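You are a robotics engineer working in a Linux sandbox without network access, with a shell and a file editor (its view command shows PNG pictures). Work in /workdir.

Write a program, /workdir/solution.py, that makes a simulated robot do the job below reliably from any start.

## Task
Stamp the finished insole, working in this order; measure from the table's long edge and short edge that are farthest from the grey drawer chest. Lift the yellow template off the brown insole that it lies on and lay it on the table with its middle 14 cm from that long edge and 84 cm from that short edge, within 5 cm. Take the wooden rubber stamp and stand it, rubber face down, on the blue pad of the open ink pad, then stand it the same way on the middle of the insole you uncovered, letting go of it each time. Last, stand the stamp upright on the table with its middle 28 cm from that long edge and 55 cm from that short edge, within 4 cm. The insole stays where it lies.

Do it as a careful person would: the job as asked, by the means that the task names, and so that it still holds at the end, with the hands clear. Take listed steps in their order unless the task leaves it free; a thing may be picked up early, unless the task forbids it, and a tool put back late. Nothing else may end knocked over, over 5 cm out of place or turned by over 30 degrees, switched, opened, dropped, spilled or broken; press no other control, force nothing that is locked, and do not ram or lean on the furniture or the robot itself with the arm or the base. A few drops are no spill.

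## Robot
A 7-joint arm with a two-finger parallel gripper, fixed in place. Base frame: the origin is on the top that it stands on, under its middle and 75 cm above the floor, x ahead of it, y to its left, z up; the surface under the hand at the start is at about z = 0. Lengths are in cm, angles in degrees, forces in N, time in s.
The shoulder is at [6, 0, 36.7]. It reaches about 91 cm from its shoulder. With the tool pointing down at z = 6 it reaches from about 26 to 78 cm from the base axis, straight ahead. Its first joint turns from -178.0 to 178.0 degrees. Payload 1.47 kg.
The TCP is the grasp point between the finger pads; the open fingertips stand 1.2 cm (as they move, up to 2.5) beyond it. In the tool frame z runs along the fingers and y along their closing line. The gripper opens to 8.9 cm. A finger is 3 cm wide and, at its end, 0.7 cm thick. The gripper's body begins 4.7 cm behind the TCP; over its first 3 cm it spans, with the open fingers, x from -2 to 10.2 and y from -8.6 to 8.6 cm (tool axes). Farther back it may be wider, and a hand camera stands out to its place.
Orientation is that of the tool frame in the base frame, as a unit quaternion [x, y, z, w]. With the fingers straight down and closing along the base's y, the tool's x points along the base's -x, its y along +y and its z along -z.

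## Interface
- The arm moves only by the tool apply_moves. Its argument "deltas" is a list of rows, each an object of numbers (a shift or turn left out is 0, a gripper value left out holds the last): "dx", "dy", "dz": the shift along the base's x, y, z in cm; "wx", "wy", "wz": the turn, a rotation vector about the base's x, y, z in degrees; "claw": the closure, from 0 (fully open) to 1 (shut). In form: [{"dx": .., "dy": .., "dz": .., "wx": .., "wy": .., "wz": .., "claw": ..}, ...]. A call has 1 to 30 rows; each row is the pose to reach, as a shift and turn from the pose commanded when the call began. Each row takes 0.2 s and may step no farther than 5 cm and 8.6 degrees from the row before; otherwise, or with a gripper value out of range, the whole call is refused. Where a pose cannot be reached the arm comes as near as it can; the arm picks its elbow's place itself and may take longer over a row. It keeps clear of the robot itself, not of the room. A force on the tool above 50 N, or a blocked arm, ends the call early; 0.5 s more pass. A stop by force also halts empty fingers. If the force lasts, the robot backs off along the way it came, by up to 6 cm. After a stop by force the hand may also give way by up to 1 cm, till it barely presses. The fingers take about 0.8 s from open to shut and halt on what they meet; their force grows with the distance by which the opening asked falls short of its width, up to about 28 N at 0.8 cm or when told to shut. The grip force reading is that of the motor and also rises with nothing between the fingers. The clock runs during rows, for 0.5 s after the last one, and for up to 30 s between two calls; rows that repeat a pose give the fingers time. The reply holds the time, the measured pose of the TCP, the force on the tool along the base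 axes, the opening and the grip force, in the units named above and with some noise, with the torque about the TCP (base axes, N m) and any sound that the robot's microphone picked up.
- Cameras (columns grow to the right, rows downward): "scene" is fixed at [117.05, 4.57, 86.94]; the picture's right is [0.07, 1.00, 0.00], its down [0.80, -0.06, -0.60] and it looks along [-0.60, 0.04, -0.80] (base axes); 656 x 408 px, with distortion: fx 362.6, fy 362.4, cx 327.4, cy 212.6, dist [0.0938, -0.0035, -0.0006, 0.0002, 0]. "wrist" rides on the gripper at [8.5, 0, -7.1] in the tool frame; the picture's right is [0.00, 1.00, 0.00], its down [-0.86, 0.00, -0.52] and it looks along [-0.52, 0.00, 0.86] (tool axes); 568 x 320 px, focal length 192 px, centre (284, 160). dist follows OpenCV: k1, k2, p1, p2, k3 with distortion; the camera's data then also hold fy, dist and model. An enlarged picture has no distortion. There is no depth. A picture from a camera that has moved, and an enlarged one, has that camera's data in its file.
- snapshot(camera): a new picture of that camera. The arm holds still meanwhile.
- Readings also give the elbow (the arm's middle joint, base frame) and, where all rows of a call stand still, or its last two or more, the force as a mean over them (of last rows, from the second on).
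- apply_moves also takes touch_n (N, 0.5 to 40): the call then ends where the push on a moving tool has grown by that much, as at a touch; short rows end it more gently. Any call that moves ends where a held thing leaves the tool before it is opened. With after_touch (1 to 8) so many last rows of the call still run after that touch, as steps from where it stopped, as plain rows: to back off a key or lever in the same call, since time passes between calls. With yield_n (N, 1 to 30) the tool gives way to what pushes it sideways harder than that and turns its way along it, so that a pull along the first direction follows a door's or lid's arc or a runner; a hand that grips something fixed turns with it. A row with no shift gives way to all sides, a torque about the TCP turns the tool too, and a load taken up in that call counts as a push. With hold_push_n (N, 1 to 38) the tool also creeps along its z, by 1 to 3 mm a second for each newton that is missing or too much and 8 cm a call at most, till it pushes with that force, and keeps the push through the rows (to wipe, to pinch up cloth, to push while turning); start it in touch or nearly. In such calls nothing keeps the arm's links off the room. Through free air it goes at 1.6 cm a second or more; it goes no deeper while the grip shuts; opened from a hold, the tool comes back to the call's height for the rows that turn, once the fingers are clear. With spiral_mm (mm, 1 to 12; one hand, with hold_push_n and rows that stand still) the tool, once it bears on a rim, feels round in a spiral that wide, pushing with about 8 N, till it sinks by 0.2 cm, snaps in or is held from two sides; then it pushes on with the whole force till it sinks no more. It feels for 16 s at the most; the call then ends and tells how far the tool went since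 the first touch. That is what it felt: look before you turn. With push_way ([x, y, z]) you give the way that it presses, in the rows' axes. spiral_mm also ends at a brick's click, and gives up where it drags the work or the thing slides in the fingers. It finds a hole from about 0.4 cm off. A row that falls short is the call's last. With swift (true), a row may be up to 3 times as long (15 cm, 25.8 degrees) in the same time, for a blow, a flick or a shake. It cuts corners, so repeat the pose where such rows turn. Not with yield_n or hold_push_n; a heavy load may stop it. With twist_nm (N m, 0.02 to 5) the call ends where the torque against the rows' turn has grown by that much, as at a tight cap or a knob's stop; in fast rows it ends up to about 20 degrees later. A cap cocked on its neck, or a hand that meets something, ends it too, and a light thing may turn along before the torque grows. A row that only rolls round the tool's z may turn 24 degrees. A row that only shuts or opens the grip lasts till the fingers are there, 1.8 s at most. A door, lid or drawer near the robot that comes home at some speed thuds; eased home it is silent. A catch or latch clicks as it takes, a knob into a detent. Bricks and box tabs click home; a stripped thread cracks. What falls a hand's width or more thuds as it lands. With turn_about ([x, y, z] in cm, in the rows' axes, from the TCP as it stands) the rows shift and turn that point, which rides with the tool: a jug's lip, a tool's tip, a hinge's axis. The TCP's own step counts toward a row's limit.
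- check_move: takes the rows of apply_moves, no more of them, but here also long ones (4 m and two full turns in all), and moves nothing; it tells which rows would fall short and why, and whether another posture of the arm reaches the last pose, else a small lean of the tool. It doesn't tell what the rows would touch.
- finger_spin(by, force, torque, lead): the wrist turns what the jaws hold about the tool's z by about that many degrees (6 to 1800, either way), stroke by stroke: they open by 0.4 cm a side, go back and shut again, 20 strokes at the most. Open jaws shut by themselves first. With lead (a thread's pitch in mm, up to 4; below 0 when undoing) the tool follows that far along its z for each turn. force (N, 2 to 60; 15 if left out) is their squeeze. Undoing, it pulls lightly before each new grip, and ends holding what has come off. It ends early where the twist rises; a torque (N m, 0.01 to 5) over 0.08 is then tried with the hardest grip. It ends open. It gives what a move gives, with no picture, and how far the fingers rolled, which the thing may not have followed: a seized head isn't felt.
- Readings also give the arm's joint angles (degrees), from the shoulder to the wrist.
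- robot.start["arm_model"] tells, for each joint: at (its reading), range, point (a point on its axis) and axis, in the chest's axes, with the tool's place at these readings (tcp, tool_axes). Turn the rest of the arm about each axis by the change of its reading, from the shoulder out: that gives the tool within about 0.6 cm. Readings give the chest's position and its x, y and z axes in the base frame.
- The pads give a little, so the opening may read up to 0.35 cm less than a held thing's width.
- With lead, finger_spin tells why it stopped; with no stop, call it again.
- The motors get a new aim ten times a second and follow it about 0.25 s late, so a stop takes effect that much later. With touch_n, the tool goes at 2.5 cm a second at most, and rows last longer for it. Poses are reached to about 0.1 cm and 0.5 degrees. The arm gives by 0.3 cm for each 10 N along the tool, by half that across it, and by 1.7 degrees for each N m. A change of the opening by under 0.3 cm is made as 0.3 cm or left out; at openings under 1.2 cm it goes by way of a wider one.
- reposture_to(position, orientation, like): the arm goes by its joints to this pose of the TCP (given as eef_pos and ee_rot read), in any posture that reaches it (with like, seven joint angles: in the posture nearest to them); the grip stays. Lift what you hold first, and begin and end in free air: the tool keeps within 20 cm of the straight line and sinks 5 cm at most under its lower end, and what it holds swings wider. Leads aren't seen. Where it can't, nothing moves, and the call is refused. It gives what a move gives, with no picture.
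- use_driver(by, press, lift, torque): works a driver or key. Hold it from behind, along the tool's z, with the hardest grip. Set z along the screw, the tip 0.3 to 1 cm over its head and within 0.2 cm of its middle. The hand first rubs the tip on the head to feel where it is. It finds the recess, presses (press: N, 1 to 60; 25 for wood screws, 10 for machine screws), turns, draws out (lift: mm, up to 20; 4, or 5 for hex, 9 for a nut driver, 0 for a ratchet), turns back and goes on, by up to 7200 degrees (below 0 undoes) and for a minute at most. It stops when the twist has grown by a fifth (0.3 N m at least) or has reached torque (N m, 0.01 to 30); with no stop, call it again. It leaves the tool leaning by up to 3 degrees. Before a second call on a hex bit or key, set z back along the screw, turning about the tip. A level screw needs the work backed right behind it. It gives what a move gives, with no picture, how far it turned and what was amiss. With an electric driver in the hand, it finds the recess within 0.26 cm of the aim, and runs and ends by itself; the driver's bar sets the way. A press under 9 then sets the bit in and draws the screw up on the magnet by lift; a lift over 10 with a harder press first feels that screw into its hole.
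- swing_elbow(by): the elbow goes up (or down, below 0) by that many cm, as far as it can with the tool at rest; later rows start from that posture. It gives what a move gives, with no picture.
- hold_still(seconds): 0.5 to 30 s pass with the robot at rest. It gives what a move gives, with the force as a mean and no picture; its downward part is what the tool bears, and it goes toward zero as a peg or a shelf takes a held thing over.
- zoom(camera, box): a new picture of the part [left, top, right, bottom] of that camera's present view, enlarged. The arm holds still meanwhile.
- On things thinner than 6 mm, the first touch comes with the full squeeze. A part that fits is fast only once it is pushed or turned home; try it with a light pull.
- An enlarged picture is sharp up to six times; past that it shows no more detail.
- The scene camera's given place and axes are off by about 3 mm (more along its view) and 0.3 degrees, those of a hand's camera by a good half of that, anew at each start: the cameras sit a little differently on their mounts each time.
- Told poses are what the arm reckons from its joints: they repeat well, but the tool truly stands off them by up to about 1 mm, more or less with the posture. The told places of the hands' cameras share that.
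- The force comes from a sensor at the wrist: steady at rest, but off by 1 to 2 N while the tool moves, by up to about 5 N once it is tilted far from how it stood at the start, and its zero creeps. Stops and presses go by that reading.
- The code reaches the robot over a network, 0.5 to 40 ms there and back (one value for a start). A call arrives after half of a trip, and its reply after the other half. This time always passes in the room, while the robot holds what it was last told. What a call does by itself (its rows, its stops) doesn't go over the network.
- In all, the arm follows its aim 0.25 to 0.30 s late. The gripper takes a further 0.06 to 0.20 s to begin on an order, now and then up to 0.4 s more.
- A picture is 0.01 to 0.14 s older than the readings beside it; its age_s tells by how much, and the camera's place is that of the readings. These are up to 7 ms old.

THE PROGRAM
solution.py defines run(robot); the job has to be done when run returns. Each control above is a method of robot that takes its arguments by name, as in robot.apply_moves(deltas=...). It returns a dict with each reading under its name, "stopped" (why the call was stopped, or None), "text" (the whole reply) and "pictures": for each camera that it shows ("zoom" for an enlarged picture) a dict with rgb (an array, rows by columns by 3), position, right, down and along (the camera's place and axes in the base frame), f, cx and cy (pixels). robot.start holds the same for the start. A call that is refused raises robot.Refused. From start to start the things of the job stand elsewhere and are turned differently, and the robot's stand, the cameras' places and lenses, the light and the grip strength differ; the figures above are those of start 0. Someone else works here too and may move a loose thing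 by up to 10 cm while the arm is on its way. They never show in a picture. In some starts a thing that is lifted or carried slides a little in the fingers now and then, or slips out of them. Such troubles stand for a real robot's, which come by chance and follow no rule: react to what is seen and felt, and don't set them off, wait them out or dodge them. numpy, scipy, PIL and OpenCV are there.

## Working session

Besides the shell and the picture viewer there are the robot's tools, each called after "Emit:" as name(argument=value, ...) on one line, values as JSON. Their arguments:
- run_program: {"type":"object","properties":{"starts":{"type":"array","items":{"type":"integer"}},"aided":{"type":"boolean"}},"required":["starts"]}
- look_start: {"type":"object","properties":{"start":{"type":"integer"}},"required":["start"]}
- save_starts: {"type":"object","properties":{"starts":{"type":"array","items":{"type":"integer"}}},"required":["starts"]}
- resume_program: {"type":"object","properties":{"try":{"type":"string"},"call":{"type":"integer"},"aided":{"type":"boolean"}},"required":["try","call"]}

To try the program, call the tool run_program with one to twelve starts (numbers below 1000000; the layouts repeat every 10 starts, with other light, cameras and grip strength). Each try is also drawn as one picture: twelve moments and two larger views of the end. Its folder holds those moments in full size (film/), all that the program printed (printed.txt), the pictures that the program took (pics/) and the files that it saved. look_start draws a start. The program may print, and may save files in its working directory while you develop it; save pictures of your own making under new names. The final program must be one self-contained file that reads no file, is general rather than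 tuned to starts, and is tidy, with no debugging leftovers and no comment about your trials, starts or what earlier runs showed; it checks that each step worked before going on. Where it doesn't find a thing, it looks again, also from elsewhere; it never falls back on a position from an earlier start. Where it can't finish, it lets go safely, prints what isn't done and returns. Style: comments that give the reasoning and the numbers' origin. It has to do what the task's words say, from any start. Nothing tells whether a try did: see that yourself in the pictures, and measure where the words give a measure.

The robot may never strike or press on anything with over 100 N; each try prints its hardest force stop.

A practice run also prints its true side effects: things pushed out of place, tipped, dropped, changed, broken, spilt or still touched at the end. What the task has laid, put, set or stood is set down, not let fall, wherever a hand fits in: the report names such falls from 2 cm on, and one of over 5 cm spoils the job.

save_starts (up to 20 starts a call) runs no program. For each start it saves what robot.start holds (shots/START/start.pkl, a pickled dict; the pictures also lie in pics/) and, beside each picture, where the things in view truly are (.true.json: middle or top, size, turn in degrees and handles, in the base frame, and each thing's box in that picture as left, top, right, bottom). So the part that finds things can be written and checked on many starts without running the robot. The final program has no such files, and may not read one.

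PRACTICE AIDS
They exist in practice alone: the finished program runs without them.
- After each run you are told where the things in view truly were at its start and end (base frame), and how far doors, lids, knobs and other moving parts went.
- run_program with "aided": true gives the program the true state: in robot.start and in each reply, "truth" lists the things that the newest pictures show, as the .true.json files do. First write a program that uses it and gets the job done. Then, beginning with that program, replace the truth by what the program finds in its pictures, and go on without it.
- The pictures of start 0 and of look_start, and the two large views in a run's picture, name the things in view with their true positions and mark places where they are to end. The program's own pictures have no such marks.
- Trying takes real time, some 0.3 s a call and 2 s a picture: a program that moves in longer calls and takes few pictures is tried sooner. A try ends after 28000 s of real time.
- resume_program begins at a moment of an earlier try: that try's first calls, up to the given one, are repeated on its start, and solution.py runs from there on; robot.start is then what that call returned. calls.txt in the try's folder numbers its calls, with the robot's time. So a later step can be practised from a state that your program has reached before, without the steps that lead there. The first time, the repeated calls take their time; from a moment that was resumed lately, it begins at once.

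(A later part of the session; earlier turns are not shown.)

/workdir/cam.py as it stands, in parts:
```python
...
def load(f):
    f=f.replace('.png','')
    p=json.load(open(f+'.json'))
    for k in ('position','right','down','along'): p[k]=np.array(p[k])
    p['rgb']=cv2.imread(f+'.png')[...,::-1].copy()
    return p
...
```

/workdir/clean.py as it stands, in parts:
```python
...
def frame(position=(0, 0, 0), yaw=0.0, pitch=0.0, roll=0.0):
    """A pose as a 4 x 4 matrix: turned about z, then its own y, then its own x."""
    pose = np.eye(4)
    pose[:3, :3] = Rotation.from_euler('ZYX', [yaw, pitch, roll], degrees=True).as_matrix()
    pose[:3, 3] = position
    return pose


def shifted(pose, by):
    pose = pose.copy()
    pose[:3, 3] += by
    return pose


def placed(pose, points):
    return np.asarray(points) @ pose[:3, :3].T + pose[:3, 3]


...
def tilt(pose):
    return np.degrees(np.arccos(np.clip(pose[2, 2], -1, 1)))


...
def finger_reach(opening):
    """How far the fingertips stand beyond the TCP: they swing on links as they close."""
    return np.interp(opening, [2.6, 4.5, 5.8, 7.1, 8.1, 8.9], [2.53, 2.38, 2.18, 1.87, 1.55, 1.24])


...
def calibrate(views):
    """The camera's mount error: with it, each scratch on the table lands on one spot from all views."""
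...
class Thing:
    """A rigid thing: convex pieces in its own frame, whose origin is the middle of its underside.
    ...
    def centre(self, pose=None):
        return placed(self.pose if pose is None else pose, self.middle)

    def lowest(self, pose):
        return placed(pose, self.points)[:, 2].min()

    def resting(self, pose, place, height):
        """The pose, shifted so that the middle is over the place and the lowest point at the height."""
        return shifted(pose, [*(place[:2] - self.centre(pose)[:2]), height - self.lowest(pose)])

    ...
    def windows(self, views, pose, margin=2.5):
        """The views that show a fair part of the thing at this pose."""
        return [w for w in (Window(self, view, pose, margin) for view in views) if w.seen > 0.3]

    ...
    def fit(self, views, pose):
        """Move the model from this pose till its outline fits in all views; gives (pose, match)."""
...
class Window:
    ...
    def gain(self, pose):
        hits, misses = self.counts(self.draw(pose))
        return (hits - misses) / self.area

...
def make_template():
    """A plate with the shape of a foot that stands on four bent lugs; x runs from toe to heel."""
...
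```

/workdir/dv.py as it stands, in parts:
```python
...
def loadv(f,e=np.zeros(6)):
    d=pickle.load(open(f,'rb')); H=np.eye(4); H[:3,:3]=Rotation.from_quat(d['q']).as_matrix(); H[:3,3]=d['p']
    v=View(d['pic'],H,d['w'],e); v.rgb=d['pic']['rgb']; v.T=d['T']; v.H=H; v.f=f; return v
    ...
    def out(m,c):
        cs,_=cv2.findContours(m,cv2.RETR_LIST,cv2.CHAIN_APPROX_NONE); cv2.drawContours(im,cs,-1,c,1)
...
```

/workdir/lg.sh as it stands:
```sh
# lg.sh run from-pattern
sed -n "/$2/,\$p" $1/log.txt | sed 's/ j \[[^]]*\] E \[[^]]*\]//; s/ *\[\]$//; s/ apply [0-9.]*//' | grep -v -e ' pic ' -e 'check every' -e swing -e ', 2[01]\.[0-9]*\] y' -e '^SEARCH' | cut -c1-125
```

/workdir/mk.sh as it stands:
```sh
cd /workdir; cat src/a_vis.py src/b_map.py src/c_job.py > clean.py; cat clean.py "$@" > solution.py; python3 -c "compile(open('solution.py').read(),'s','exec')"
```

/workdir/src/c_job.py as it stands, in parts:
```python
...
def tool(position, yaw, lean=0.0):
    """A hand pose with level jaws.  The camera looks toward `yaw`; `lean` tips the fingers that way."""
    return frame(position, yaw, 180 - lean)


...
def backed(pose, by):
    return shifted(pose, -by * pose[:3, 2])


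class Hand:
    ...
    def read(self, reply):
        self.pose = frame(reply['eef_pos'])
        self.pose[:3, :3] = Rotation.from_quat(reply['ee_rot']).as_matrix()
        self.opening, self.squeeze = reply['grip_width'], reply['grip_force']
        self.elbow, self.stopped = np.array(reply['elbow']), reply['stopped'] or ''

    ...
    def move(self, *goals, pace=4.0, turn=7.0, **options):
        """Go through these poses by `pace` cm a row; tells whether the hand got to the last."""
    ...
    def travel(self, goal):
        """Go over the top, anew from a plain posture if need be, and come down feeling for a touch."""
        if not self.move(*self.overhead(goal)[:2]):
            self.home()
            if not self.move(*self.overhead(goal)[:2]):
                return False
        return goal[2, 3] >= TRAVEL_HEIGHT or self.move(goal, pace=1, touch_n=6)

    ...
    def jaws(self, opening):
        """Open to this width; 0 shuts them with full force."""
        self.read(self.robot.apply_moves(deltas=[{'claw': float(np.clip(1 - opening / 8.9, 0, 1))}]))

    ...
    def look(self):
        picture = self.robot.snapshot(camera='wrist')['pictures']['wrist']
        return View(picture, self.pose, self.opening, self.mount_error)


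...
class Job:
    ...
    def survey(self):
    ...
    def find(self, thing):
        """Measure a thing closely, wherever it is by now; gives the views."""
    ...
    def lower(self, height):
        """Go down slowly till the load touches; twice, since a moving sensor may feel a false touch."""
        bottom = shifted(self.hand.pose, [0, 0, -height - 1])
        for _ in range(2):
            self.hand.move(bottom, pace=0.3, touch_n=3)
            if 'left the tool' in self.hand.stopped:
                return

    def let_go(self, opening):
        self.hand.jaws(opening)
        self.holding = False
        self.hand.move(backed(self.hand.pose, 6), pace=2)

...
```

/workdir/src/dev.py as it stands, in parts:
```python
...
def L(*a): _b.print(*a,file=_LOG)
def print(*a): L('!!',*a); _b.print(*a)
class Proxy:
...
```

View /workdir/view/tg.png

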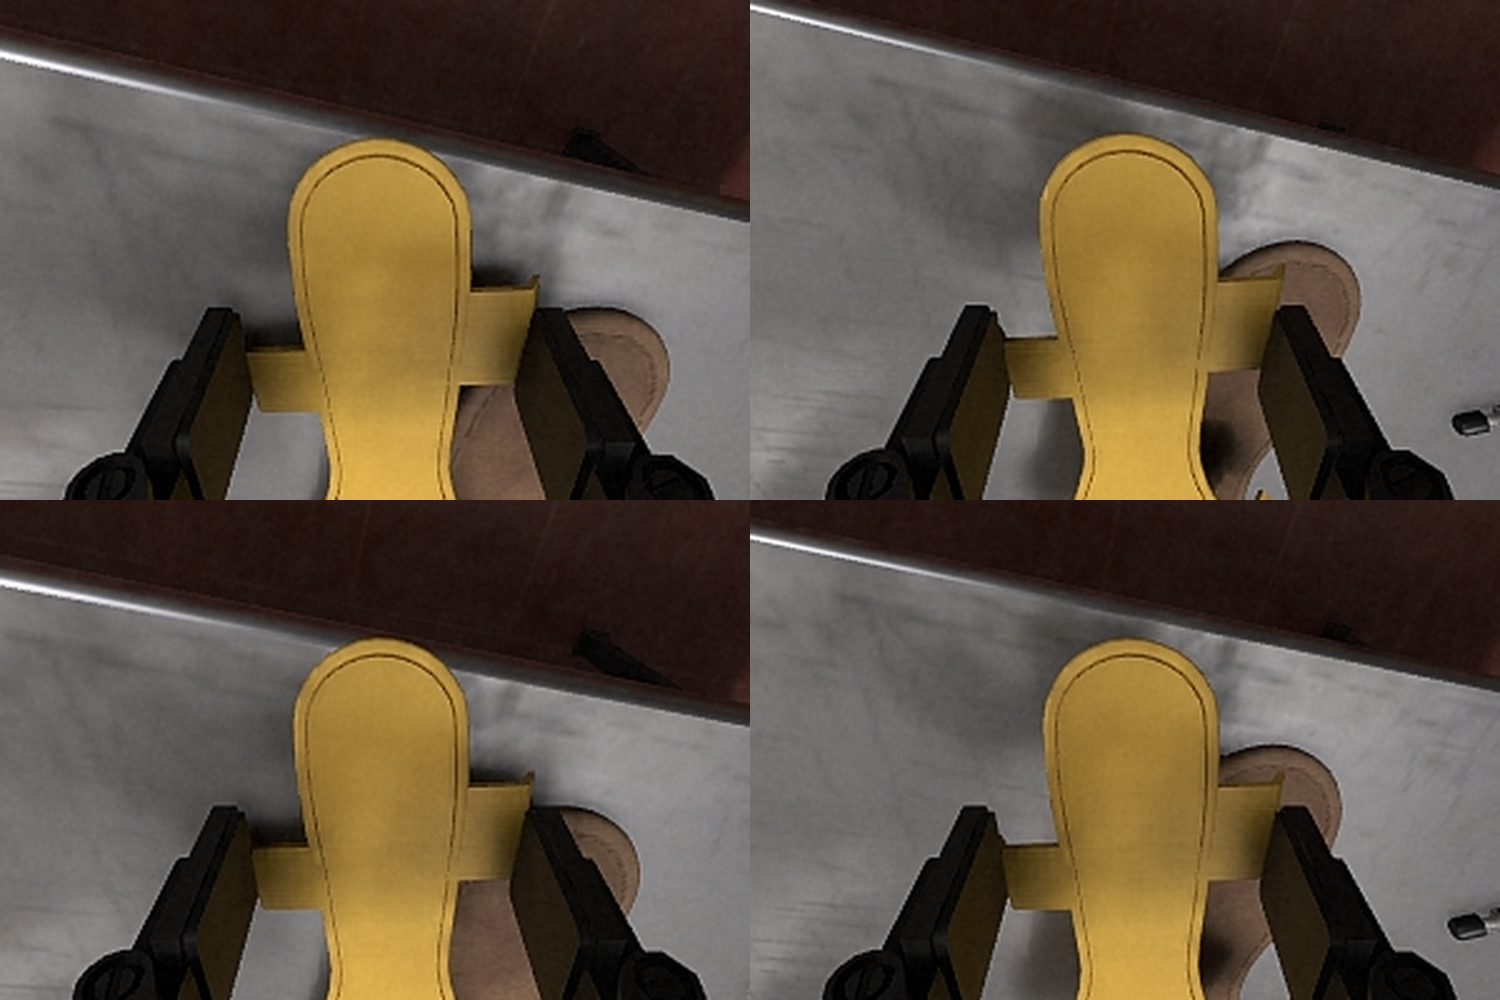

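```bash
cd /workdir && ls runs | head -40 | tr '\n' ' '; echo; sed -n '1,200p' exp1.py | cut -c1-170 | tail -50; for r in runs/00[1-6]_*; do echo == $r; head -c 900 $r/printed.txt; done | cut -c1-170 | head -90
```

```text
002_start5 003_start0 004_start0 005_start3 006_start3 007_start0 007_start1 007_start2 007_start4 007_start5 007_start6 008_start10 008_start11 008_start12 008_start13 008_start14 008_start15 008_start5 008_start7 008_start8 008_start9 009_start13 009_start4 010_start20 011_start21 011_start22 011_start23 011_start24 011_start25 011_start26 011_start27 011_start28 011_start29 012_start24 012_start27 013_start21 014_start21 015_start25 015_start26 015_start28 
        extra=[k for k in r if k not in s.r.start and 'joints allow' not in k and 'stopped in' not in k]
        print(tag,r['t'],r['eef_pos'],r['wrist_force'],r['grip_width'],r['grip_force'],(r['stopped'] or '')[:70],{k:r[k] for k in extra})
        s.note(r)
    def to(s,tag,p,yaw=None,lean=None,claw=None,step=4.0,**kw):
        yaw=s.yaw if yaw is None else yaw; lean=s.lean if lean is None else lean
        p0,R0=s.p,s.R; p=np.array(p,float)
        n=max(1,int(np.ceil(max(np.linalg.norm(p-p0)/step,np.hypot(yaw-s.yaw,lean-s.lean)/7.5))))
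        poses=[(p0+(p-p0)*k/n,tool(s.yaw+(yaw-s.yaw)*k/n,s.lean+(lean-s.lean)*k/n)) for k in range(1,n+1)]
        for i in range(0,n,20):
            rows=[dict(zip(('dx','dy','dz','wx','wy','wz'),map(float,np.r_[q-s.p,(R*s.R.inv()).as_rotvec(degrees=True)]))) for q,R in poses[i:i+20]]
            if claw is not None:
                for r in rows: r['claw']=claw
            s.call(tag,rows,**kw)
        s.yaw,s.lean=yaw,lean
    def claw(s,c): s.call('claw',[{'claw':c}])
    def pic(s,tag):
        r=s.r.snapshot(camera='wrist'); s.note(r)
        pickle.dump(dict(pic=r['pictures']['wrist'],T=dict(s.T),p=s.last['eef_pos'],q=s.last['ee_rot'],w=s.last['grip_width']),open(f'd{s.n:02d}_{tag}.pkl','wb')); s.n+=1
        print('pic',tag)

def goR(a,tag,p,R,claw=None,step=4.0,**kw):
    a.call(tag,a.rows(p,R,claw,step),**kw)
def run(robot):
    a=A2(robot); T=a.T
    a.to('up',[a.p[0],a.p[1],34])
    a.last=robot.reposture_to(position=[45,10,38],orientation=tool(100,0).as_quat().tolist(),like=[13,-12,0,122,0,68,93]); a.yaw=100
    a.to('look',[41,28,12],108,0)
    c0,y0,_=T['right marking template']
    for u,roll,op,dyaw in PAR:
        c,y,tl=T['right marking template']; yaw=y+180
        print('=====',u,roll,op,dyaw,c,y,tl)
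        F=Rot.from_rotvec(dirv(yaw)*-8,degrees=True)
        R=Rot.from_rotvec(dirv(yaw)*-roll,degrees=True)*tool(yaw+dyaw)
        z=R.apply([0,0,1])
        w=c+F.apply(dirv(yaw)*u+dirv(yaw+90)*0.25); w[2]=0.5+(8-roll)*-0.06*(1 if u>4 else 0.6)
        ext=1.98 if u>4 else 2.45
        g=w-z*(ext+0.2)
        goR(a,'hover',g-z*5,R,claw=1-op/8.88); goR(a,'down',g-z*1.6,R); goR(a,'down',g,R,step=0.4,touch_n=3)
        a.claw(1); g=a.p; Rg=a.R
        goR(a,'lift',g+[0,0,3.3],Rg,step=1.5)
        goR(a,'carry',g+[-12,-2,3.3],Rot.from_euler('z',15,degrees=True)*Rg,step=3)
        a.call('wait',[{}]*10)
        goR(a,'carry',g+[0,0,3.3],Rg,step=3)
        if a.last['grip_width']<1: goR(a,'up',a.p+[0,0,8],Rg,claw=0); break
        c1,y1,_=T['right marking template']; g=a.p+(c0-c1)
        goR(a,'down',g+[0,0,0.8],Rot.from_euler('z',y0-y1,degrees=True)*Rg)
        c1,y1,_=T['right marking template']; g=a.p+(c0-c1)
        goR(a,'down',g-[0,0,0.5],a.R,step=0.3,touch_n=2)
        a.claw(1-op/8.88); goR(a,'up',a.p-z*6,a.R)
PAR=[(5.85,8,8.4,0),(5.85,8,8.4,-3),(5.5,8,8.4,0),(6.2,8,8.4,0),(5.85,5,8.4,0),(5.85,11,8.4,0),(2.4,8,4.8,0),(2.4,11,4.8,0),(2.4,5,4.8,0)]
== runs/002_start5
== runs/003_start0
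go [ 33.9 -14.7  35. ] -> [33.85, -14.65, 35.03] [0.7, 0.5, 0.3] 8.88 0.0 None []
t: 1.4
eef_pos: [33.85, -14.65, 35.03]
ee_rot: [0.0, 1.0, -0.001, 0.001]
wrist_force: [0.7, 0.5, 0.3]
ft_torque: [-0.07, 0.11, 0.01]
grip_width: 8.88
grip_force: 0.0
joint angles: [-56.0, -35.0, 23.4, 141.9, 13.9, 71.2, 139.0]
elbow: [0.49, 11.8, 63.5]
joints allow a turn about the tool's z of: [100.0, -360.0]
chest position: [0.01, -0.01, 36.69]
chest axes: [[1.0, 0.0, 0.0], [0.0, 1.0, 0.0], [0.0, 0.0, 1.0]]
go [50 15 45] -> [50.05, 15.03, 45.0] [0.7, -0.1, 0.4] 8.88 0.0 None []
{'position': array([39.59, 15.1 , 48.78]), 'right': array([-9.0e-04,  1.0e+00, -3.9e-03]), 'down': array([0.6289, 0.0035, 0.7774]), 'along': array([ 0.7775, -0.0018, -0.6
go [45 15 40] -> [44.97, 14.93, 39.99] [0.2, -0.2, 0.2] 8.88 0.0 None []
go [42 == runs/004_start0
go [ 33.9 -14.7  30. ] -> [33.82, -14.73, 30.05] [0.0, -0.4, -0.1] 8.88 0.0 None []
go [60 12 25] -> [60.05, 11.91, 25.1] [-0.1, 0.0, 0.2] 8.88 0.0 None []
go [60.  12.   3.5] -> [60.03, 12.12, 3.43] [0.6, 0.1, 0.3] 8.88 0.0 None []
go [60 12  0] -> [60.08, 12.1, 1.26] [0.3, -0.1, 0.6] 8.88 0.4 stopped in row 9: the force on the tool changed by as much as was asked; the commanded pose now lies on the
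   claw 0 t: 10.4 | eef_pos: [60.08, 12.1, 1.26] | ee_rot: [-0.001, 1.0, 0.0, 0.0] | wrist_force: [0.3, -0.1, 0.6] | ft_torque: [0.01, 0.05, 0.02] | grip_width: 8.88 | gr
[59.97, 12.09, 1.25] [0.1, 0.0, 0.4]
go [== runs/005_start3
up 1.2 [53.39, -2.15, 34.07] [-0.1, 0.0, -0.4] 8.89 0.0 j [ -83   38   98  112  -39   77 -153] elb [ 13. -17.  60.]  {}
survey 3.3 [56.36, 2.45, 38.91] [0.0, 0.2, -0.3] 8.89 0.0 j [ -39   88  132   87  -89  139 -175] elb [ 31. -15.  41.]  {'out of reach, approached as far as the arm can': 
Traceback (most recent call last):
  File "solution.py", line 68, in run
    a.to('survey',[60,8,45],100,-15); a.pic('survey')
                                      ~~~~~^^^^^^^^^^
  File "solution.py", line 63, in pic
    pickle.dump(dict(pic=r['pictures']['wrist'],T=dict(s.T),p=r['eef_pos'],q=r['e== runs/006_start3
up 1.2 [53.39, -2.15, 34.07] [-0.1, 0.0, -0.4] 8.89 0.0 j [ -83   38   98  112  -39   77 -153] elb [ 13. -17.  60.]  {}
t: 6.7
eef_pos: [45.02, 10.0, 38.0]
ee_rot: [0.767, -0.642, 0.0, 0.002]
wrist_force: [0.4, 0.1, 0.2]
ft_torque: [-0.02, 0.06, 0.0]
grip_width: 8.89
grip_force: 0.0
joint angles: [12.4, -14.3, 1.9, 123.1, 0.3, 71.5, 94.0]
elbow: [3.8, -0.31, 66.39]
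chest position: [-0.02, -0.01, 36.7]
chest axes: [[1.0, 0.0, 0.0], [0.0, 1.0, 0.0], [0.0, 0.0, 1.0]]
survey 8.3 [60.02, 7.96, 45.06] [0.0, 0.3, 0.4] 8.89 0.1 j [ 12  15   3  79 -15  88  96] elb [18.  3. 64.]  {}
pic survey
look 10.8 [39.65, 32.4, 20.95] [-0.2, 0.6, 0.4] 8.89 0.0 j [ 37  20  18 113 -28  67 142] elb [17. 10. 63.]  {}
pic tlook
hover 12.2 [41.63, 26.44, 10.02] [0.1, -0.2, -0.4] 5.49 0.1 j [ 18  21  17 134 -15  26 119] elb [20.  6. 62.]  {}
hover 12.9 [41.78, 26.32, 10.03] [0.2, 0.2, -0.2] 5.49 0.1 j [ 17  22  18 head: cannot open 'runs/002_start5/printed.txt' for reading: No such file or directory
```

```bash
cd /workdir && grep -l '=====' runs/*/printed.txt; grep -h -e '=====' -e '^claw' -e '^lift' -e '^wait' -e 'template' $(grep -l '=====' runs/*/printed.txt) | sed 's/ j \[.*//' | cut -c1-110 | head -120
```

```text
(no output)
```

```bash
cd /workdir && cat > src/dev_grip.py <<'EOF'

# ======== template grip sweep
def _exp(robot):
    job=Job(robot); job.survey(); th=job.template; h=job.hand; job.find(th); home=th.pose.copy()
    for x,d,yaw in PAR:
        views=job.find(th); op=6.8 if x>4 else 3.4
        grip=th.pose@tool([x,0.25,d+finger_reach(op)],yaw)
        h.jaws(8.9 if x>4 else 5.2); h.travel(backed(grip,6)); v=h.look()
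        p2=th.fit([*views,v],th.pose)[0]; grip=p2@np.linalg.inv(th.pose)@grip; th.pose=p2
        h.move(backed(grip,5.5),grip,pace=0.5,touch_n=4); h.jaws(0); g=h.pose.copy(); w=h.opening; held=np.linalg.inv(g)@th.pose
        T0=robot.T['right marking template']; tips=sorted(placed(g,[0,s*w/2,finger_reach(w)])[2] for s in(-1,1))
        up=shifted(g,[0,0,3.4]); h.move(up,pace=1.2); h.look(); T1=robot.T['right marking template']; w1=h.opening; z1=h.pose[2,3]
        h.move(shifted(up,[-4,0,0]),pace=1.2); h.move(shifted(up,[-8,0,0]),pace=1.2); h.move(up,pace=1.2); h.look(); T2=robot.T['right marking template']; w2=h.opening
        L('RES x%.1f d%.2f y%d tips %.2f %.2f roll %.1f tilt %s w %.2f %.2f %.2f sag %.2f %.2f'%(x,d,yaw,*tips,180-tilt(g),T0[2],w,w1,w2,T1[0][2]-T0[0][2]-z1+g[2,3],T2[0][2]-T0[0][2]-h.pose[2,3]+g[2,3]))
        if w2>1:
            h.move(shifted(up,[*(th.centre(home)-th.centre())[:2],0]),pace=1.2); job.lower(3.4); th.pose=h.pose@held
        job.let_go(8.9 if x>4 else 5.2)
PAR=[(6.2,d,-4) for d in (0.2,0.45,0.6,0.75,0.1,0.35,0.5)]+[(2.2,0.3,0),(2.2,0.5,0),(2.2,0.2,0)]+[(6.5,0.45,-4),(5.9,0.45,-4),(6.2,0.45,0),(6.2,0.45,-7),(6.2,0.9,-4)]
def run(robot):
    try: _exp(Proxy(robot))
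    except Exception: L(_tb.format_exc()); raise
EOF
sh mk.sh src/dev.py src/dev_grip.py
```

```text
(no output)
```

Emit:
run_program(starts=[23,24], aided=true)

```text
start 23: the program ran to its end; ended at 718 s after 451 calls; force stops 0; side effects: right marking template was let fall 2 cm into its place; picture: runs/020_start23/film.png
truly, at the start (base frame, cm): right marking template middle [42.6, 23.8, 1.0], turned -72.0 degrees; table front strip top [20.0, 21.5, 0.0], turned 180.0 degrees; rubber stamp middle [79.7, 19.1, 3.9], turned 31.0 degrees; ink pad top [49.0, -0.4, 1.4], turned 180.0 degrees; right insole middle [48.1, 19.0, 0.6], turned -90.0 degrees; table marking spot top [73.0, 10.0, 0.0], turned 180.0 degrees; marked left insole middle [30.4, -3.2, 5.5], turned 91.0 degrees; marked left insole middle [29.7, -3.9, 6.8], turned 87.0 degrees; marked left insole middle [29.4, -4.5, 7.4], turned 86.0 degrees; marked left insole middle [29.9, -4.5, 6.2], turned 87.0 degrees; marked left insole middle [30.9, -4.1, 4.3], turned 91.0 degrees; marked left insole middle [30.7, -4.6, 4.9], turned 90.0 degrees; marked left insole middle [32.4, -3.4, 1.8], turned 92.0 degrees; marked left insole middle [31.3, -5.0, 3.7], turned 93.0 degrees; marked left insole middle [31.7, -4.9, 2.5], turned 91.0 degrees; marked left insole middle [31.9, -5.5, 3.1], turned 93.0 degrees
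truly, at the end (base frame, cm): right marking template middle [43.0, 23.3, 1.0], turned -66.0 degrees; table front strip top [20.0, 21.5, 0.0], turned 180.0 degrees; rubber stamp middle [79.7, 19.1, 3.9], turned 31.0 degrees; ink pad top [49.0, -0.4, 1.4], turned 180.0 degrees; right insole middle [48.5, 19.0, 0.6], turned -93.0 degrees; table marking spot top [73.0, 10.0, 0.0], turned 180.0 degrees; pen middle [65.8, 27.6, 0.5], turned -153.0 degrees; marked left insole middle [30.4, -3.2, 5.5], turned 91.0 degrees; ink pad middle [49.0, -4.0, 0.8], turned 180.0 degrees; marked left insole middle [29.7, -3.9, 6.8], turned 87.0 degrees; marked left insole middle [32.4, -3.4, 1.8], turned 92.0 degrees; marked left insole middle [30.9, -4.1, 4.3], turned 91.0 degrees; marked left insole middle [29.4, -4.5, 7.4], turned 86.0 degrees; marked left insole middle [29.9, -4.5, 6.2], turned 87.0 degrees; marked left insole middle [30.7, -4.6, 4.9], turned 90.0 degrees; marked left insole middle [31.3, -5.0, 3.7], turned 93.0 degrees

start 24: the program ran to its end; ended at 713 s after 451 calls; force stops 0; side effects: none; picture: runs/020_start24/film.png
truly, at the start (base frame, cm): right marking template middle [42.6, 23.8, 1.0], turned -72.0 degrees; table front strip top [20.0, 21.5, 0.0], turned 180.0 degrees; rubber stamp middle [77.1, 7.7, 3.9], turned 1.0 degrees; ink pad top [45.8, -3.1, 1.4], turned -96.0 degrees; right insole middle [48.1, 19.0, 0.6], turned -90.0 degrees; table marking spot top [73.0, 10.0, 0.0], turned 180.0 degrees; pen middle [65.8, 27.6, 0.5], turned -153.0 degrees; ink pad middle [49.4, -3.4, 0.8], turned -96.0 degrees; marked left insole middle [30.4, -3.2, 5.5], turned 91.0 degrees; marked left insole middle [29.7,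 -3.9, 6.8], turned 87.0 degrees; marked left insole middle [29.4, -4.5, 7.4], turned 86.0 degrees; marked left insole middle [29.9, -4.5, 6.2], turned 87.0 degrees; marked left insole middle [30.9, -4.1, 4.3], turned 91.0 degrees; marked left insole middle [30.7, -4.6, 4.9], turned 90.0 degrees; marked left insole middle [32.4, -3.4, 1.8], turned 92.0 degrees; marked left insole middle [31.3, -5.0, 3.7], turned 93.0 degrees
truly, at the end (base frame, cm): right marking template middle [43.7, 23.8, 1.1], turned -66.0 degrees; table front strip top [20.0, 21.5, 0.0], turned 180.0 degrees; rubber stamp middle [77.1, 7.7, 3.9], turned 1.0 degrees; ink pad top [45.8, -3.1, 1.4], turned -96.0 degrees; right insole middle [48.1, 19.0, 0.6], turned -90.0 degrees; table marking spot top [73.0, 10.0, 0.0], turned 180.0 degrees; pen middle [65.8, 27.6, 0.5], turned -153.0 degrees; marked left insole middle [30.4, -3.2, 5.5], turned 91.0 degrees; marked left insole middle [29.7, -3.9, 6.8], turned 87.0 degrees; marked left insole middle [32.4, -3.4, 1.8], turned 92.0 degrees; marked left insole middle [30.9, -4.1, 4.3], turned 91.0 degrees; marked left insole middle [29.4, -4.5, 7.4], turned 86.0 degrees; marked left insole middle [29.9, -4.5, 6.2], turned 87.0 degrees; marked left insole middle [30.7, -4.6, 4.9], turned 90.0 degrees; marked left insole middle [31.3, -5.0, 3.7], turned 93.0 degrees; marked left insole middle [31.7, -4.9, 2.5], turned 91.0 degrees
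```

```bash
cd /workdir; for r in runs/020_*; do echo $r; grep -h RES $r/log.txt; tail -3 $r/log.txt | cut -c1-200; done
```

```text
runs/020_start23
RES x6.2 d0.20 y-4 tips 0.39 0.94 roll 5.0 tilt 7 w 6.93 6.80 6.80 sag -0.15 -0.12
RES x6.2 d0.45 y-4 tips 0.52 1.11 roll 5.4 tilt 7 w 6.80 6.80 6.80 sag 0.01 -0.01
RES x6.2 d0.60 y-4 tips 0.62 1.34 roll 6.4 tilt 8 w 6.72 6.72 6.72 sag 0.04 0.00
RES x6.2 d0.75 y-4 tips 0.87 1.29 roll 7.1 tilt 7 w 3.63 0.00 0.00 sag -1.88 -3.40
RES x6.2 d0.10 y-4 tips 0.23 0.83 roll 5.2 tilt 7 w 7.03 6.85 6.85 sag -0.31 -0.31
RES x6.2 d0.35 y-4 tips 0.47 1.11 roll 5.7 tilt 7 w 6.85 6.80 6.80 sag -0.68 -0.70
RES x6.2 d0.50 y-4 tips 0.53 1.02 roll 4.5 tilt 7 w 6.85 6.85 6.85 sag -0.02 -0.08
RES x2.2 d0.30 y0 tips 0.66 0.92 roll 4.6 tilt 8 w 3.89 3.89 3.89 sag -0.05 -0.02
RES x2.2 d0.50 y0 tips 1.28 1.28 roll 4.6 tilt 6 w 0.00 0.00 0.00 sag -2.73 -3.37
RES x2.2 d0.20 y0 tips 0.41 0.58 roll 3.1 tilt 8 w 3.89 3.89 3.89 sag 0.04 0.01
RES x6.5 d0.45 y-4 tips 0.51 1.21 roll 6.1 tilt 8 w 6.80 6.80 6.76 sag 0.04 0.11
RES x5.9 d0.45 y-4 tips 0.55 1.10 roll 4.8 tilt 7 w 6.76 6.76 6.76 sag 0.00 -0.22
RES x6.2 d0.45 y0 tips 0.55 1.23 roll 6.1 tilt 7 w 6.72 0.00 0.00 sag -3.41 -3.50
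RES x6.2 d0.45 y-7 tips 0.71 1.34 roll 5.8 tilt 7 w 6.45 0.00 0.00 sag -1.95 -3.37
RES x6.2 d0.90 y-4 tips 1.21 1.21 roll 4.8 tilt 6 w 0.00 0.00 0.00 sag -2.24 -3.38
RES x6.2 d0.90 y-4 tips 1.21 1.21 roll 4.8 tilt 6 w 0.00 0.00 0.00 sag -2.24 -3.38
  #450 apply 716.2 [42.1, 30.23, 7.1] y101 l5 F [-0.7, 0.4, 0.9] w 8.88 0.1 j [75, 33, -31, 129, 32, 23, 98] E [14, 18, 59]   []
  #451 apply 717.6 [41.59, 30.34, 13.04] y101 l5 F [-0.5, 0.3, 0.7] w 8.88 0.0 j [83, 24, -40, 131, 23, 30, 105] E [11, 15, 62]   []
runs/020_start24
RES x6.2 d0.20 y-4 tips 0.33 1.13 roll 7.0 tilt 8 w 6.96 0.00 0.00 sag -2.74 -3.34
RES x6.2 d0.45 y-4 tips 0.50 1.09 roll 5.3 tilt 7 w 6.84 6.84 6.80 sag 0.05 -0.08
RES x6.2 d0.60 y-4 tips 0.62 1.19 roll 5.4 tilt 8 w 6.76 4.68 0.00 sag -3.36 -3.36
RES x6.2 d0.75 y-4 tips 0.71 1.27 roll 5.4 tilt 8 w 6.64 6.64 6.64 sag 0.01 -0.10
RES x6.2 d0.10 y-4 tips 0.24 0.89 roll 5.6 tilt 7 w 7.00 6.80 6.80 sag -1.05 -1.10
RES x6.2 d0.35 y-4 tips 0.41 0.92 roll 4.9 tilt 8 w 7.00 6.84 6.84 sag -0.56 -0.56
RES x6.2 d0.50 y-4 tips 0.52 1.19 roll 5.9 tilt 8 w 6.88 6.84 6.84 sag -0.24 -0.30
RES x2.2 d0.30 y0 tips 0.63 0.94 roll 4.8 tilt 8 w 4.00 4.00 4.00 sag -0.07 0.01
RES x2.2 d0.50 y0 tips 1.31 1.31 roll 5.1 tilt 6 w 0.00 0.00 0.00 sag -2.39 -3.40
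RES x2.2 d0.20 y0 tips 0.63 1.14 roll 7.9 tilt 8 w 4.00 4.00 3.96 sag 0.09 0.06
RES x6.5 d0.45 y-4 tips 0.53 1.00 roll 4.2 tilt 7 w 6.84 6.76 6.76 sag -0.19 -0.22
RES x5.9 d0.45 y-4 tips 0.48 1.18 roll 6.3 tilt 8 w 6.88 6.80 6.80 sag -0.41 -0.46
RES x6.2 d0.45 y0 tips 0.52 1.03 roll 5.0 tilt 7 w 6.88 6.88 6.88 sag -0.05 -0.25
RES x6.2 d0.45 y-7 tips 0.65 1.25 roll 5.5 tilt 7 w 6.68 2.76 0.00 sag -2.35 -3.43
RES x6.2 d0.90 y-4 tips 1.07 1.16 roll 6.1 tilt 7 w 0.92 0.00 0.00 sag -1.60 -3.26
RES x6.2 d0.90 y-4 tips 1.07 1.16 roll 6.1 tilt 7 w 0.92 0.00 0.00 sag -1.60 -3.26
  #450 apply 711.9 [39.52, 29.14, 6.99] y111 l6 F [-1.4, -0.6, 0.9] w 8.84 0.2 j [72, 28, -26, 136, 27, 16, 94] E [14, 16, 60]   []
  #451 apply 713.4 [38.96, 29.13, 12.97] y111 l6 F [-1.1, 0.1, 0.5] w 8.84 0.1 j [82, 18, -37, 138, 15, 24, 102] E [11, 12, 63]   []
```

```bash
cd /workdir && sed 's/ j \[.*\] elb \[[^]]*\]//' runs/006_start3/printed.txt | cut -c1-150 | sed -n '12,70p'; ls runs/006_start3 | head -30 | tr '\n' ' '; for r in runs/00[3-7]_*; do echo $r $(wc -l < $r/printed.txt) $(grep -c . $r/calls.txt); done
```

```text
chest axes: [[1.0, 0.0, 0.0], [0.0, 1.0, 0.0], [0.0, 0.0, 1.0]]
survey 8.3 [60.02, 7.96, 45.06] [0.0, 0.3, 0.4] 8.89 0.1  {}
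pic survey
look 10.8 [39.65, 32.4, 20.95] [-0.2, 0.6, 0.4] 8.89 0.0  {}
pic tlook
hover 12.2 [41.63, 26.44, 10.02] [0.1, -0.2, -0.4] 5.49 0.1  {}
hover 12.9 [41.78, 26.32, 10.03] [0.2, 0.2, -0.2] 5.49 0.1  {}
pic thover
down 13.9 [41.66, 26.38, 4.45] [0.1, 0.1, 0.3] 5.49 0.0  {}
down 15.5 [41.67, 26.34, 3.1] [0.2, 0.2, -0.2] 5.49 0.0 stopped in row 4: the force on the tool changed by as much as was aske {'stopped in row 4': "t
      * right marking template [42.6 23.8  1. ] -72.0 7 rel [ 0.9 -2.5 -2.1]
claw 16.6 [42.03, 26.55, 3.81] [2.5, 1.0, 13.9] 2.62 24.8  {'mean force': [0.47, 0.1, 8.39]}
      * right marking template [42.7 23.8  1.3] -72.0 11 rel [ 0.7 -2.8 -2.5]
      * right insole [47.6 18.9  0.6] -88.0 0 rel [ 5.6 -7.7 -3.2]
pic tgrip
lift 17.8 [41.29, 26.19, 6.28] [-0.1, 0.4, 2.0] 0.66 24.5  {}
      * right marking template [41.4 23.2  3.2] -73.0 38 rel [ 0.1 -3.  -3.1]
pic theld
carry 19.2 [29.65, 24.26, 7.1] [1.0, 1.1, 2.4] 0.53 23.1  {}
      * right marking template [30.5 21.4  3.8] -60.0 49 rel [ 0.9 -2.9 -3.3]
down 20.1 [29.46, 24.24, 4.05] [0.3, 0.3, -0.2] 0.0 20.4 stopped in row 1: the held thing left the tool; the commanded pose is  {'stopped in row 1': '
      * right marking template [30.1 21.1  0.5] -58.0 1 rel [ 0.6 -3.1 -3.6]
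down 21.4 [29.54, 24.3, 3.42] [-0.3, 0.1, 1.2] 0.0 19.5 stopped in row 4: the force on the tool changed by as much as was aske {'stopped in row 4': "t
claw 22.8 [29.46, 24.28, 3.38] [0.1, 0.1, -0.1] 5.53 0.0  {'mean force': [0.1, 0.17, 0.49]}
      * right marking template [28.7 20.2  0.5] -56.0 1 rel [-0.8 -4.1 -2.9]
up 23.9 [29.55, 24.26, 14.05] [0.4, 0.1, -0.4] 5.53 0.0  {}
look 25.4 [46.09, 23.94, 23.95] [-0.1, 0.4, 0.5] 8.89 0.1  {}
pic ilook
over 28.4 [76.68, 18.49, 18.08] [0.2, 0.5, 0.3] 8.89 0.0  {}
over 29.1 [76.7, 18.33, 17.94] [0.0, 0.6, 0.2] 8.89 0.0  {}
pic slook0
hover 30.2 [78.09, 18.71, 12.2] [-0.4, 0.5, -0.2] 8.89 0.1  {}
pic shover0
down 31.6 [79.61, 19.08, 6.68] [-0.3, 0.7, 0.1] 8.89 0.1  {}
claw 32.9 [79.62, 19.08, 6.68] [-0.3, 0.7, 0.3] 2.52 24.4  {'mean force': [-0.29, 0.61, 0.25]}
pic sgrip0
lift 34.3 [79.65, 19.12, 11.68] [-0.6, 0.3, -0.6] 2.52 24.9  {}
      * rubber stamp [79.7 19.1  8.9] 31.0 0 rel [ 0.  -0.  -2.8]
pic sheld0
carry 37.4 [48.89, -0.41, 12.07] [0.0, 0.4, -0.2] 2.52 25.1  {}
      * rubber stamp [49.1 -0.5  9.3] 0.0 0 rel [ 0.2 -0.1 -2.8]
carry 38.2 [49.0, -0.38, 12.09] [-0.5, 0.5, -0.1] 2.52 24.5  {}
      * rubber stamp [49.1 -0.5  9.2] 0.0 1 rel [ 0.1 -0.1 -2.9]
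pic scarry0
down 38.9 [48.92, -0.36, 9.13] [0.0, 0.1, -0.1] 2.52 24.8  {}
      * rubber stamp [49.  -0.5  6.3] 0.0 0 rel [ 0.1 -0.1 -2.8]
down 40.5 [48.88, -0.37, 8.07] [-0.1, 0.5, 0.2] 2.52 24.3 stopped in row 5: the force on the tool changed by as much as was aske {'stopped in row 5': 
      * rubber stamp [49.  -0.5  5.3] 1.0 0 rel [ 0.1 -0.1 -2.8]
claw 41.8 [48.91, -0.34, 8.08] [0.0, 0.6, 0.3] 7.07 0.1  {'mean force': [-0.17, 0.58, 0.3]}
up 43.1 [46.43, 0.46, 17.77] [-0.3, 0.4, 0.3] 8.89 0.0  {}
pic sdone0
over 44.5 [48.98, -0.59, 19.81] [0.1, 0.0, -0.4] 8.89 0.1  {}
over 45.2 [49.06, -0.44, 19.81] [0.0, 0.2, -0.1] 8.89 0.0  {}
pic slook1
hover 46.2 [48.99, -0.54, 13.77] [0.4, 0.2, -0.4] 8.89 0.0  {}
pic shover1
down 47.3 [48.97, -0.52, 8.06] [0.2, 0.2, -0.3] 8.89 0.1  {}
claw 48.7 [48.96, -0.52, 8.05] [0.3, 0.2, 0.0] 2.62 25.0  {'mean force': [0.16, 0.23, -0.23]}
      * rubber stamp [49.  -0.5  5.3] 1.0 1 rel [ 0.   0.  -2.8]
calls.txt d00_survey.pkl d01_tlook.pkl d02_thover.pkl d03_tgrip.pkl d04_theld.pkl d05_ilook.pkl d06_slook0.pkl d07_shover0.pkl d08_sgrip0.pkl d09_sheld0.pkl d10_scarry0.pkl d11_sdone0.pkl d12_slook1.pkl d13_shover1.pkl d14_sgrip1.pkl d15_sheld1.pkl d16_scarry1.pkl d17_sdone1.pkl d18_slook2.pkl d19_shover2.pkl d20_sgrip2.pkl d21_sheld2.pkl d22_scarry2.pkl d23_sdone2.pkl film film.png pics printed.txt solution.py runs/003_start0 43 41
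runs/004_start0 41 46
runs/005_start3 14 3
runs/006_start3 111 77
runs/007_start0 102 79
runs/007_start1 104 79
runs/007_start2 107 79
runs/007_start4 99 79
runs/007_start5 32 15
runs/007_start6 104 79
```

```bash
cd /workdir && for r in runs/020_start23 runs/020_start24; do sed -n '/RES x6.2 d0.50/,/RES x2.2 d0.20/p' $r/log.txt | sed 's/ j \[[^]]*\] E \[[^]]*\]//; s/ *\[\]$//; s/ apply [0-9.]*//' | grep -v -e ' pic ' -e ', 2[01]\.[0-9]*\] y' -e ', [5-9]\.[0-9]*\] y' | cut -c1-130; done
```

```text
RES x6.2 d0.50 y-4 tips 0.53 1.02 roll 4.5 tilt 7 w 6.85 6.85 6.85 sag -0.02 -0.08
      * template [42.6 23.7  4.5] -73.0 7
  #217 [40.58, 29.68, 2.72] y103 l5 F [-0.9, 0.2, 1.0] w 6.85 22.6  stopped in row 14: the force on the tool changed by as much as
      * template [42.7 23.6  1.1] -73.0 7
  #218 [40.56, 29.71, 2.7] y103 l4 F [-0.6, 0.1, 0.7] w 6.85 22.3  stopped in row 3: the force on the tool changed by as much as w
  #219 [40.56, 29.71, 2.7] y103 l4 F [-0.6, 0.3, 0.5] w 8.88 0.0
      * template [42.7 23.6  1. ] -73.0 8
UPDATE ('template', '[42.73 23.66  1.08] ypr[107.   2.  -4.] tilt 5', 0.95)
  #239 [41.72, 25.78, 3.16] y107 l5 F [-0.6, 0.2, 0.6] w 5.21 0.0
  #240 [41.77, 25.81, 3.21] y107 l5 F [-0.3, 0.6, 1.2] w 3.89 23.3
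      * template [42.9 23.7  1.1] -74.0 8
      * template [42.8 23.7  4.5] -74.0 8
      * template [38.8 23.6  4.5] -74.0 8
      * template [34.9 23.7  4.5] -74.0 8
      * template [42.9 23.7  4.4] -74.0 8
RES x2.2 d0.30 y0 tips 0.66 0.92 roll 4.6 tilt 8 w 3.89 3.89 3.89 sag -0.05 -0.02
      * template [42.7 23.8  4.5] -74.0 8
  #249 [41.68, 26.01, 3.21] y107 l5 F [-0.7, 0.4, 1.0] w 3.89 23.1  stopped in row 14: the force on the tool changed by as much as
      * template [42.8 23.9  1.1] -74.0 8
  #250 [41.67, 26.0, 3.19] y107 l5 F [-0.9, -0.2, 1.3] w 3.89 22.1  stopped in row 2: the force on the tool changed by as much as 
  #251 [41.67, 26.0, 3.19] y107 l5 F [-0.6, 0.2, 0.8] w 5.17 0.0
UPDATE ('template', '[42.87 23.88  1.04] ypr[107.   2.  -4.] tilt 4', 0.96)
  #270 [41.87, 26.05, 3.38] y107 l4 F [-0.6, 0.5, 1.3] w 5.17 0.1
  #271 [42.19, 26.22, 3.8] y107 l5 F [1.3, 0.7, 7.8] w 0.0 17.1
      * template [41.7 23.5  1. ] -75.0 6
      * t insole [48.1 19.   0.5] -90.0 1
      * template [41.4 23.3  1. ] -74.0 7
      * t insole [48.1 19.   0.6] -90.0 0
      * template [41.4 23.3  1. ] -74.0 8
RES x2.2 d0.50 y0 tips 1.28 1.28 roll 4.6 tilt 6 w 0.00 0.00 0.00 sag -2.73 -3.37
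  #279 [41.68, 26.25, 13.12] y107 l4 F [-0.6, 0.2, 0.6] w 5.17 0.0
UPDATE ('template', '[41.47 23.33  0.79] ypr[107.   1.  -1.] tilt 2', 0.96)
  #296 [40.62, 25.52, 2.92] y106 l3 F [-0.7, 0.2, 0.4] w 5.17 0.1
  #297 [40.61, 25.52, 2.92] y106 l3 F [-0.7, 0.2, 0.8] w 3.89 23.2
      * template [41.6 23.3  1. ] -75.0 8
      * template [41.5 23.3  4.4] -75.0 8
      * template [37.6 23.4  4.5] -75.0 8
      * template [33.5 23.3  4.5] -75.0 8
      * template [41.6 23.3  4.4] -75.0 8
RES x2.2 d0.20 y0 tips 0.41 0.58 roll 3.1 tilt 8 w 3.89 3.89 3.89 sag 0.04 0.01
RES x6.2 d0.50 y-4 tips 0.52 1.19 roll 5.9 tilt 8 w 6.88 6.84 6.84 sag -0.24 -0.30
  #216 [40.09, 29.32, 2.76] y107 l6 F [-0.9, 0.0, 1.8] w 6.8 20.7  stopped in row 14: the force on the tool changed by as much as 
      * template [42.7 23.8  1.1] -69.0 8
  #217 [40.08, 29.3, 2.77] y107 l6 F [-0.6, -0.1, 1.4] w 6.8 20.3  stopped in row 2: the force on the tool changed by as much as w
  #218 [40.08, 29.3, 2.76] y107 l6 F [-0.5, 0.1, 0.9] w 8.88 0.1
UPDATE ('template', '[42.73 23.52  1.2 ] ypr[112.   2.  -6.] tilt 6', 0.95)
  #236 [41.6, 25.58, 3.2] y112 l5 F [-0.8, 0.1, 0.9] w 5.2 0.1
  #237 [41.58, 25.57, 3.2] y112 l5 F [-0.7, -0.3, 1.3] w 4.0 21.7
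      * template [42.7 23.9  4.4] -69.0 8
      * template [38.8 23.9  4.5] -69.0 8
      * template [34.8 23.8  4.5] -69.0 8
      * template [42.8 23.9  4.5] -69.0 8
RES x2.2 d0.30 y0 tips 0.63 0.94 roll 4.8 tilt 8 w 4.00 4.00 4.00 sag -0.07 0.01
      * template [42.6 23.8  4.5] -69.0 8
  #245 [41.49, 25.49, 3.18] y112 l5 F [-0.6, 0.1, 0.8] w 4.0 22.0  stopped in row 13: the force on the tool changed by as much as 
      * template [42.7 23.8  1.1] -69.0 8
  #246 [41.48, 25.49, 3.18] y112 l5 F [-0.6, 0.3, 1.3] w 4.0 21.6  stopped in row 2: the force on the tool changed by as much as w
  #247 [41.48, 25.49, 3.17] y112 l5 F [-0.8, 0.0, 0.9] w 5.2 0.0
UPDATE ('template', '[42.81 23.54  1.07] ypr[111.   2.  -4.] tilt 5', 0.95)
  #265 [41.69, 25.65, 3.33] y112 l5 F [-0.9, 0.0, 0.6] w 5.2 0.1
  #266 [42.0, 25.85, 3.83] y112 l5 F [1.2, 0.2, 8.5] w 0.0 16.2
      * template [41.9 23.3  1. ] -70.0 6
      * t insole [48.1 19.   0.5] -90.0 1
      * template [41.5 23.1  1. ] -69.0 8
      * t insole [48.1 19.   0.6] -90.0 0
RES x2.2 d0.50 y0 tips 1.31 1.31 roll 5.1 tilt 6 w 0.00 0.00 0.00 sag -2.39 -3.40
  #275 [41.43, 25.91, 13.19] y112 l5 F [-0.8, 0.0, 0.7] w 5.24 0.0
UPDATE ('template', '[41.63 22.77  1.14] ypr[112.   2.  -6.] tilt 6', 0.94)
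  #293 [40.35, 24.91, 3.27] y112 l8 F [-1.0, -0.1, 0.7] w 5.24 0.1
  #294 [40.35, 24.9, 3.28] y112 l8 F [-1.1, -0.2, 0.8] w 4.0 22.1
      * template [41.7 23.1  1. ] -69.0 8
      * template [41.6 23.1  4.5] -69.0 8
      * template [37.7 23.2  4.4] -69.0 8
      * template [33.7 23.1  4.4] -69.0 8
      * template [41.6 23.   4.5] -69.0 8
RES x2.2 d0.20 y0 tips 0.63 1.14 roll 7.9 tilt 8 w 4.00 4.00 3.96 sag 0.09 0.06
```

```bash
cd /workdir && cat t_plan.py | head -40; cat dv.py | head -30; nproc
```

```text
import sys,re; sys.path.insert(0,'/workdir')
from dv import *
class R:
    start=dict(eef_pos=[40,0,20],ee_rot=[0,1,0,0],grip_width=8.9,grip_force=0,elbow=[0,0,60],stopped=None)
def load_job(run,upto):
    j=Job(R()); vs=[loadv(f'{run}/d{k:03d}_pic.pkl') for k in range(4)]; e=calibrate(vs); j.corner=find_corner(vs)
    for k in range(upto+1):
        v=loadv(f'{run}/d{k:03d}_pic.pkl',e)
        if v.H[2,3]>19: j.clutter.carve(v); last=v
        if j.insole is None and 27<v.H[2,3]<31 and k>5:
            j.insole=measure_insole(v,np.array([43,24,1.])); j.insole and j.clutter.exempt(j.insole)
    T=last.T; j.pad.pose=frame(T['ink pad_top'][0],T['ink pad_top'][1]); c,y,_=T['right marking template']; j.template.pose=frame([c[0],c[1],0],y+180)
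    return j,last
if __name__=='__main__':
    j,v=load_job('runs/018_start23',32); P=frame((0,0,0),176,69,-176); j.stamp.pose=shifted(P,np.array([63.5,1.56,2.4])-j.stamp.centre(P))
    pts=hand_points(6.2); j.clutter.update(beside=j.template)
    for c,g in stamp_grips(j.stamp.pose):
        print(round(hand_yaw(g)),round(180-tilt(g)),g[:3,2].round(1),'strain %.1f'%strain(g),'risk %.1f %.1f'%tuple(j.clutter.risk(placed(a,pts)) for a in(g,backed(g,6))))
    h=hmap(j.clutter.height,4); a=cv2.resize(v.rgb[...,::-1],None,fx=440/320,fy=440/320)
    cv2.imwrite('view/plan.png',np.hstack([a,h]))
import sys,glob,pickle,time,importlib.util,numpy as np,cv2
from mont import mont

exec(''.join(open('/workdir/src/'+f).read() for f in('a_vis.py','b_map.py','c_job.py')))
def loadv(f,e=np.zeros(6)):
    d=pickle.load(open(f,'rb')); H=np.eye(4); H[:3,:3]=Rotation.from_quat(d['q']).as_matrix(); H[:3,3]=d['p']
    v=View(d['pic'],H,d['w'],e); v.rgb=d['pic']['rgb']; v.T=d['T']; v.H=H; v.f=f; return v
def get(run,tag):
    g=glob.glob(f'{run}/d*_{tag}.pkl'); return loadv(g[0]) if g else None
def overlay(v,things=(),s=1):
    im=cv2.resize(v.rgb[...,::-1],None,fx=s,fy=s,interpolation=cv2.INTER_CUBIC)
    def out(m,c):
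        cs,_=cv2.findContours(m,cv2.RETR_LIST,cv2.CHAIN_APPROX_NONE); cv2.drawContours(im,cs,-1,c,1)
    out(cv2.resize((v.clear==0).astype(np.uint8),None,fx=s,fy=s),(255,0,255))
    for th,pose in things:
        m=np.zeros(im.shape[:2],np.uint8)
        for p in th.pieces: fill(m,v.project(placed(pose,p))*s,1)
        out(m,(0,255,0))
    return im
def hmap(h,s=5):
    im=cv2.applyColorMap((np.clip(h/20,0,1)*255).astype(np.uint8),cv2.COLORMAP_TURBO); im[h==0]=255
    im=cv2.resize(im,None,fx=s,fy=s,interpolation=0)
    for x in range(0,110,10): im[x*s,::3]=0; cv2.putText(im,str(x),(0,x*s+10),0,0.35,(0,0,0))
    for y in range(0,100,10): im[::3,y*s]=0; cv2.putText(im,str(y-50),(y*s,10),0,0.35,(0,0,0))
    return im
RUNS=sorted(glob.glob('runs/00[678]_start*'))
2
```

```bash
cd /workdir && cat > t_th.py <<'EOF'
from dv import *
import re,os
def sets():
    if os.path.exists('view/tsets.pkl'): return pickle.load(open('view/tsets.pkl','rb'))
    S=[]
    for run in sorted(glob.glob('runs/01[6-9]_*')):
        L=open(run+'/log.txt').read().split('\n'); e=calibrate([loadv(f'{run}/d{k:03d}_pic.pkl') for k in range(4)]); pics=[]; n=0
        for i,l in enumerate(L):
            if ' pic ' in l: pics.append(int(l.split()[-1]))
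            if l.startswith("UPDATE ('template'"):
                ks=pics[-2:]; nxt=[x for x in L[i+1:i+25] if ' pic ' in x or x.startswith('BRING')]
                if nxt and ' pic ' in nxt[0]: ks=ks+[int(nxt[0].split()[-1])]
                T=loadv(f'{run}/d{ks[0]:03d}_pic.pkl').T['right marking template']
                if n==0 or T[2]<2: S.append((run,ks,e,T))
                n+=1
    pickle.dump(S,open('view/tsets.pkl','wb')); return S
def model(h,th,s):
    t=make_template(); P=[]
    for p in t.pieces:
        p=p.copy(); z=p[:,2]; p[:,2]=np.where(z==0,0,np.where(z==0.9,h-th,np.where(z==0.95,h-0.15,h))); p[:,:2]*=s; P.append(p)
    return Thing('template','template',P,firmness=(0.005,0.0))
if __name__=='__main__':
    S=sets(); print(len(S),sum(s[3][2]<2 for s in S)); S=S[::2] if len(S)>30 else S
    S=[s for s in sets() if s[3][2]>2][::2]+[s for s in sets() if s[3][2]<2][::2]
    V=[[loadv(f'{r}/d{k:03d}_pic.pkl',e) for k in ks] for r,ks,e,T in S]
    for h,th,s in eval(sys.argv[1]):
        t=model(h,th,s); out=[]
        for (r,ks,e,T),vs in zip(S,V):
            p=t.resting(frame(yaw=T[1]+180),T[0],0); p,m=t.fit(vs,p); p,m=t.fit(vs,p); y,pi,ro=Rotation.from_matrix(p[:3,:3]).as_euler('ZYX',degrees=True)
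            out.append((T[2]>2,m,pi,ro,t.lowest(p),np.mean([w.gain(p) for w in t.windows(vs,p)])))
        o=np.array(out)
        for k in(1,0): a=o[o[:,0]==k,1:]; print((h,th,s),'tilted' if k else 'flat  ',len(a),'match,pitch,roll,low,gain',a.mean(0).round(3),a.std(0).round(2))
EOF
time python3 t_th.py "[(1.15,0.25,1),(0.8,0.2,1.015),(0.65,0.2,1.02)]"
```

```text
50 26
(1.15, 0.25, 1) tilted 12 match,pitch,roll,low,gain [ 0.976  2.328 -6.05   0.     0.842] [0.   0.25 1.   0.   0.03]
(1.15, 0.25, 1) flat   13 match,pitch,roll,low,gain [ 0.982  0.157 -1.002  0.     0.843] [0.   0.18 0.67 0.   0.05]
(0.8, 0.2, 1.015) tilted 12 match,pitch,roll,low,gain [ 0.98   2.095 -6.52   0.     0.875] [0.   0.3  0.62 0.   0.03]
(0.8, 0.2, 1.015) flat   13 match,pitch,roll,low,gain [ 0.981  0.224 -1.129  0.     0.846] [0.   0.14 0.53 0.   0.05]
(0.65, 0.2, 1.02) tilted 12 match,pitch,roll,low,gain [ 0.978  1.937 -7.095  0.     0.885] [0.   0.22 0.69 0.   0.03]
(0.65, 0.2, 1.02) flat   13 match,pitch,roll,low,gain [ 0.98   0.205 -1.176  0.     0.851] [0.01 0.2  0.68 0.   0.05]
real	1m6.544s
user	1m6.619s
sys	0m2.471s
```

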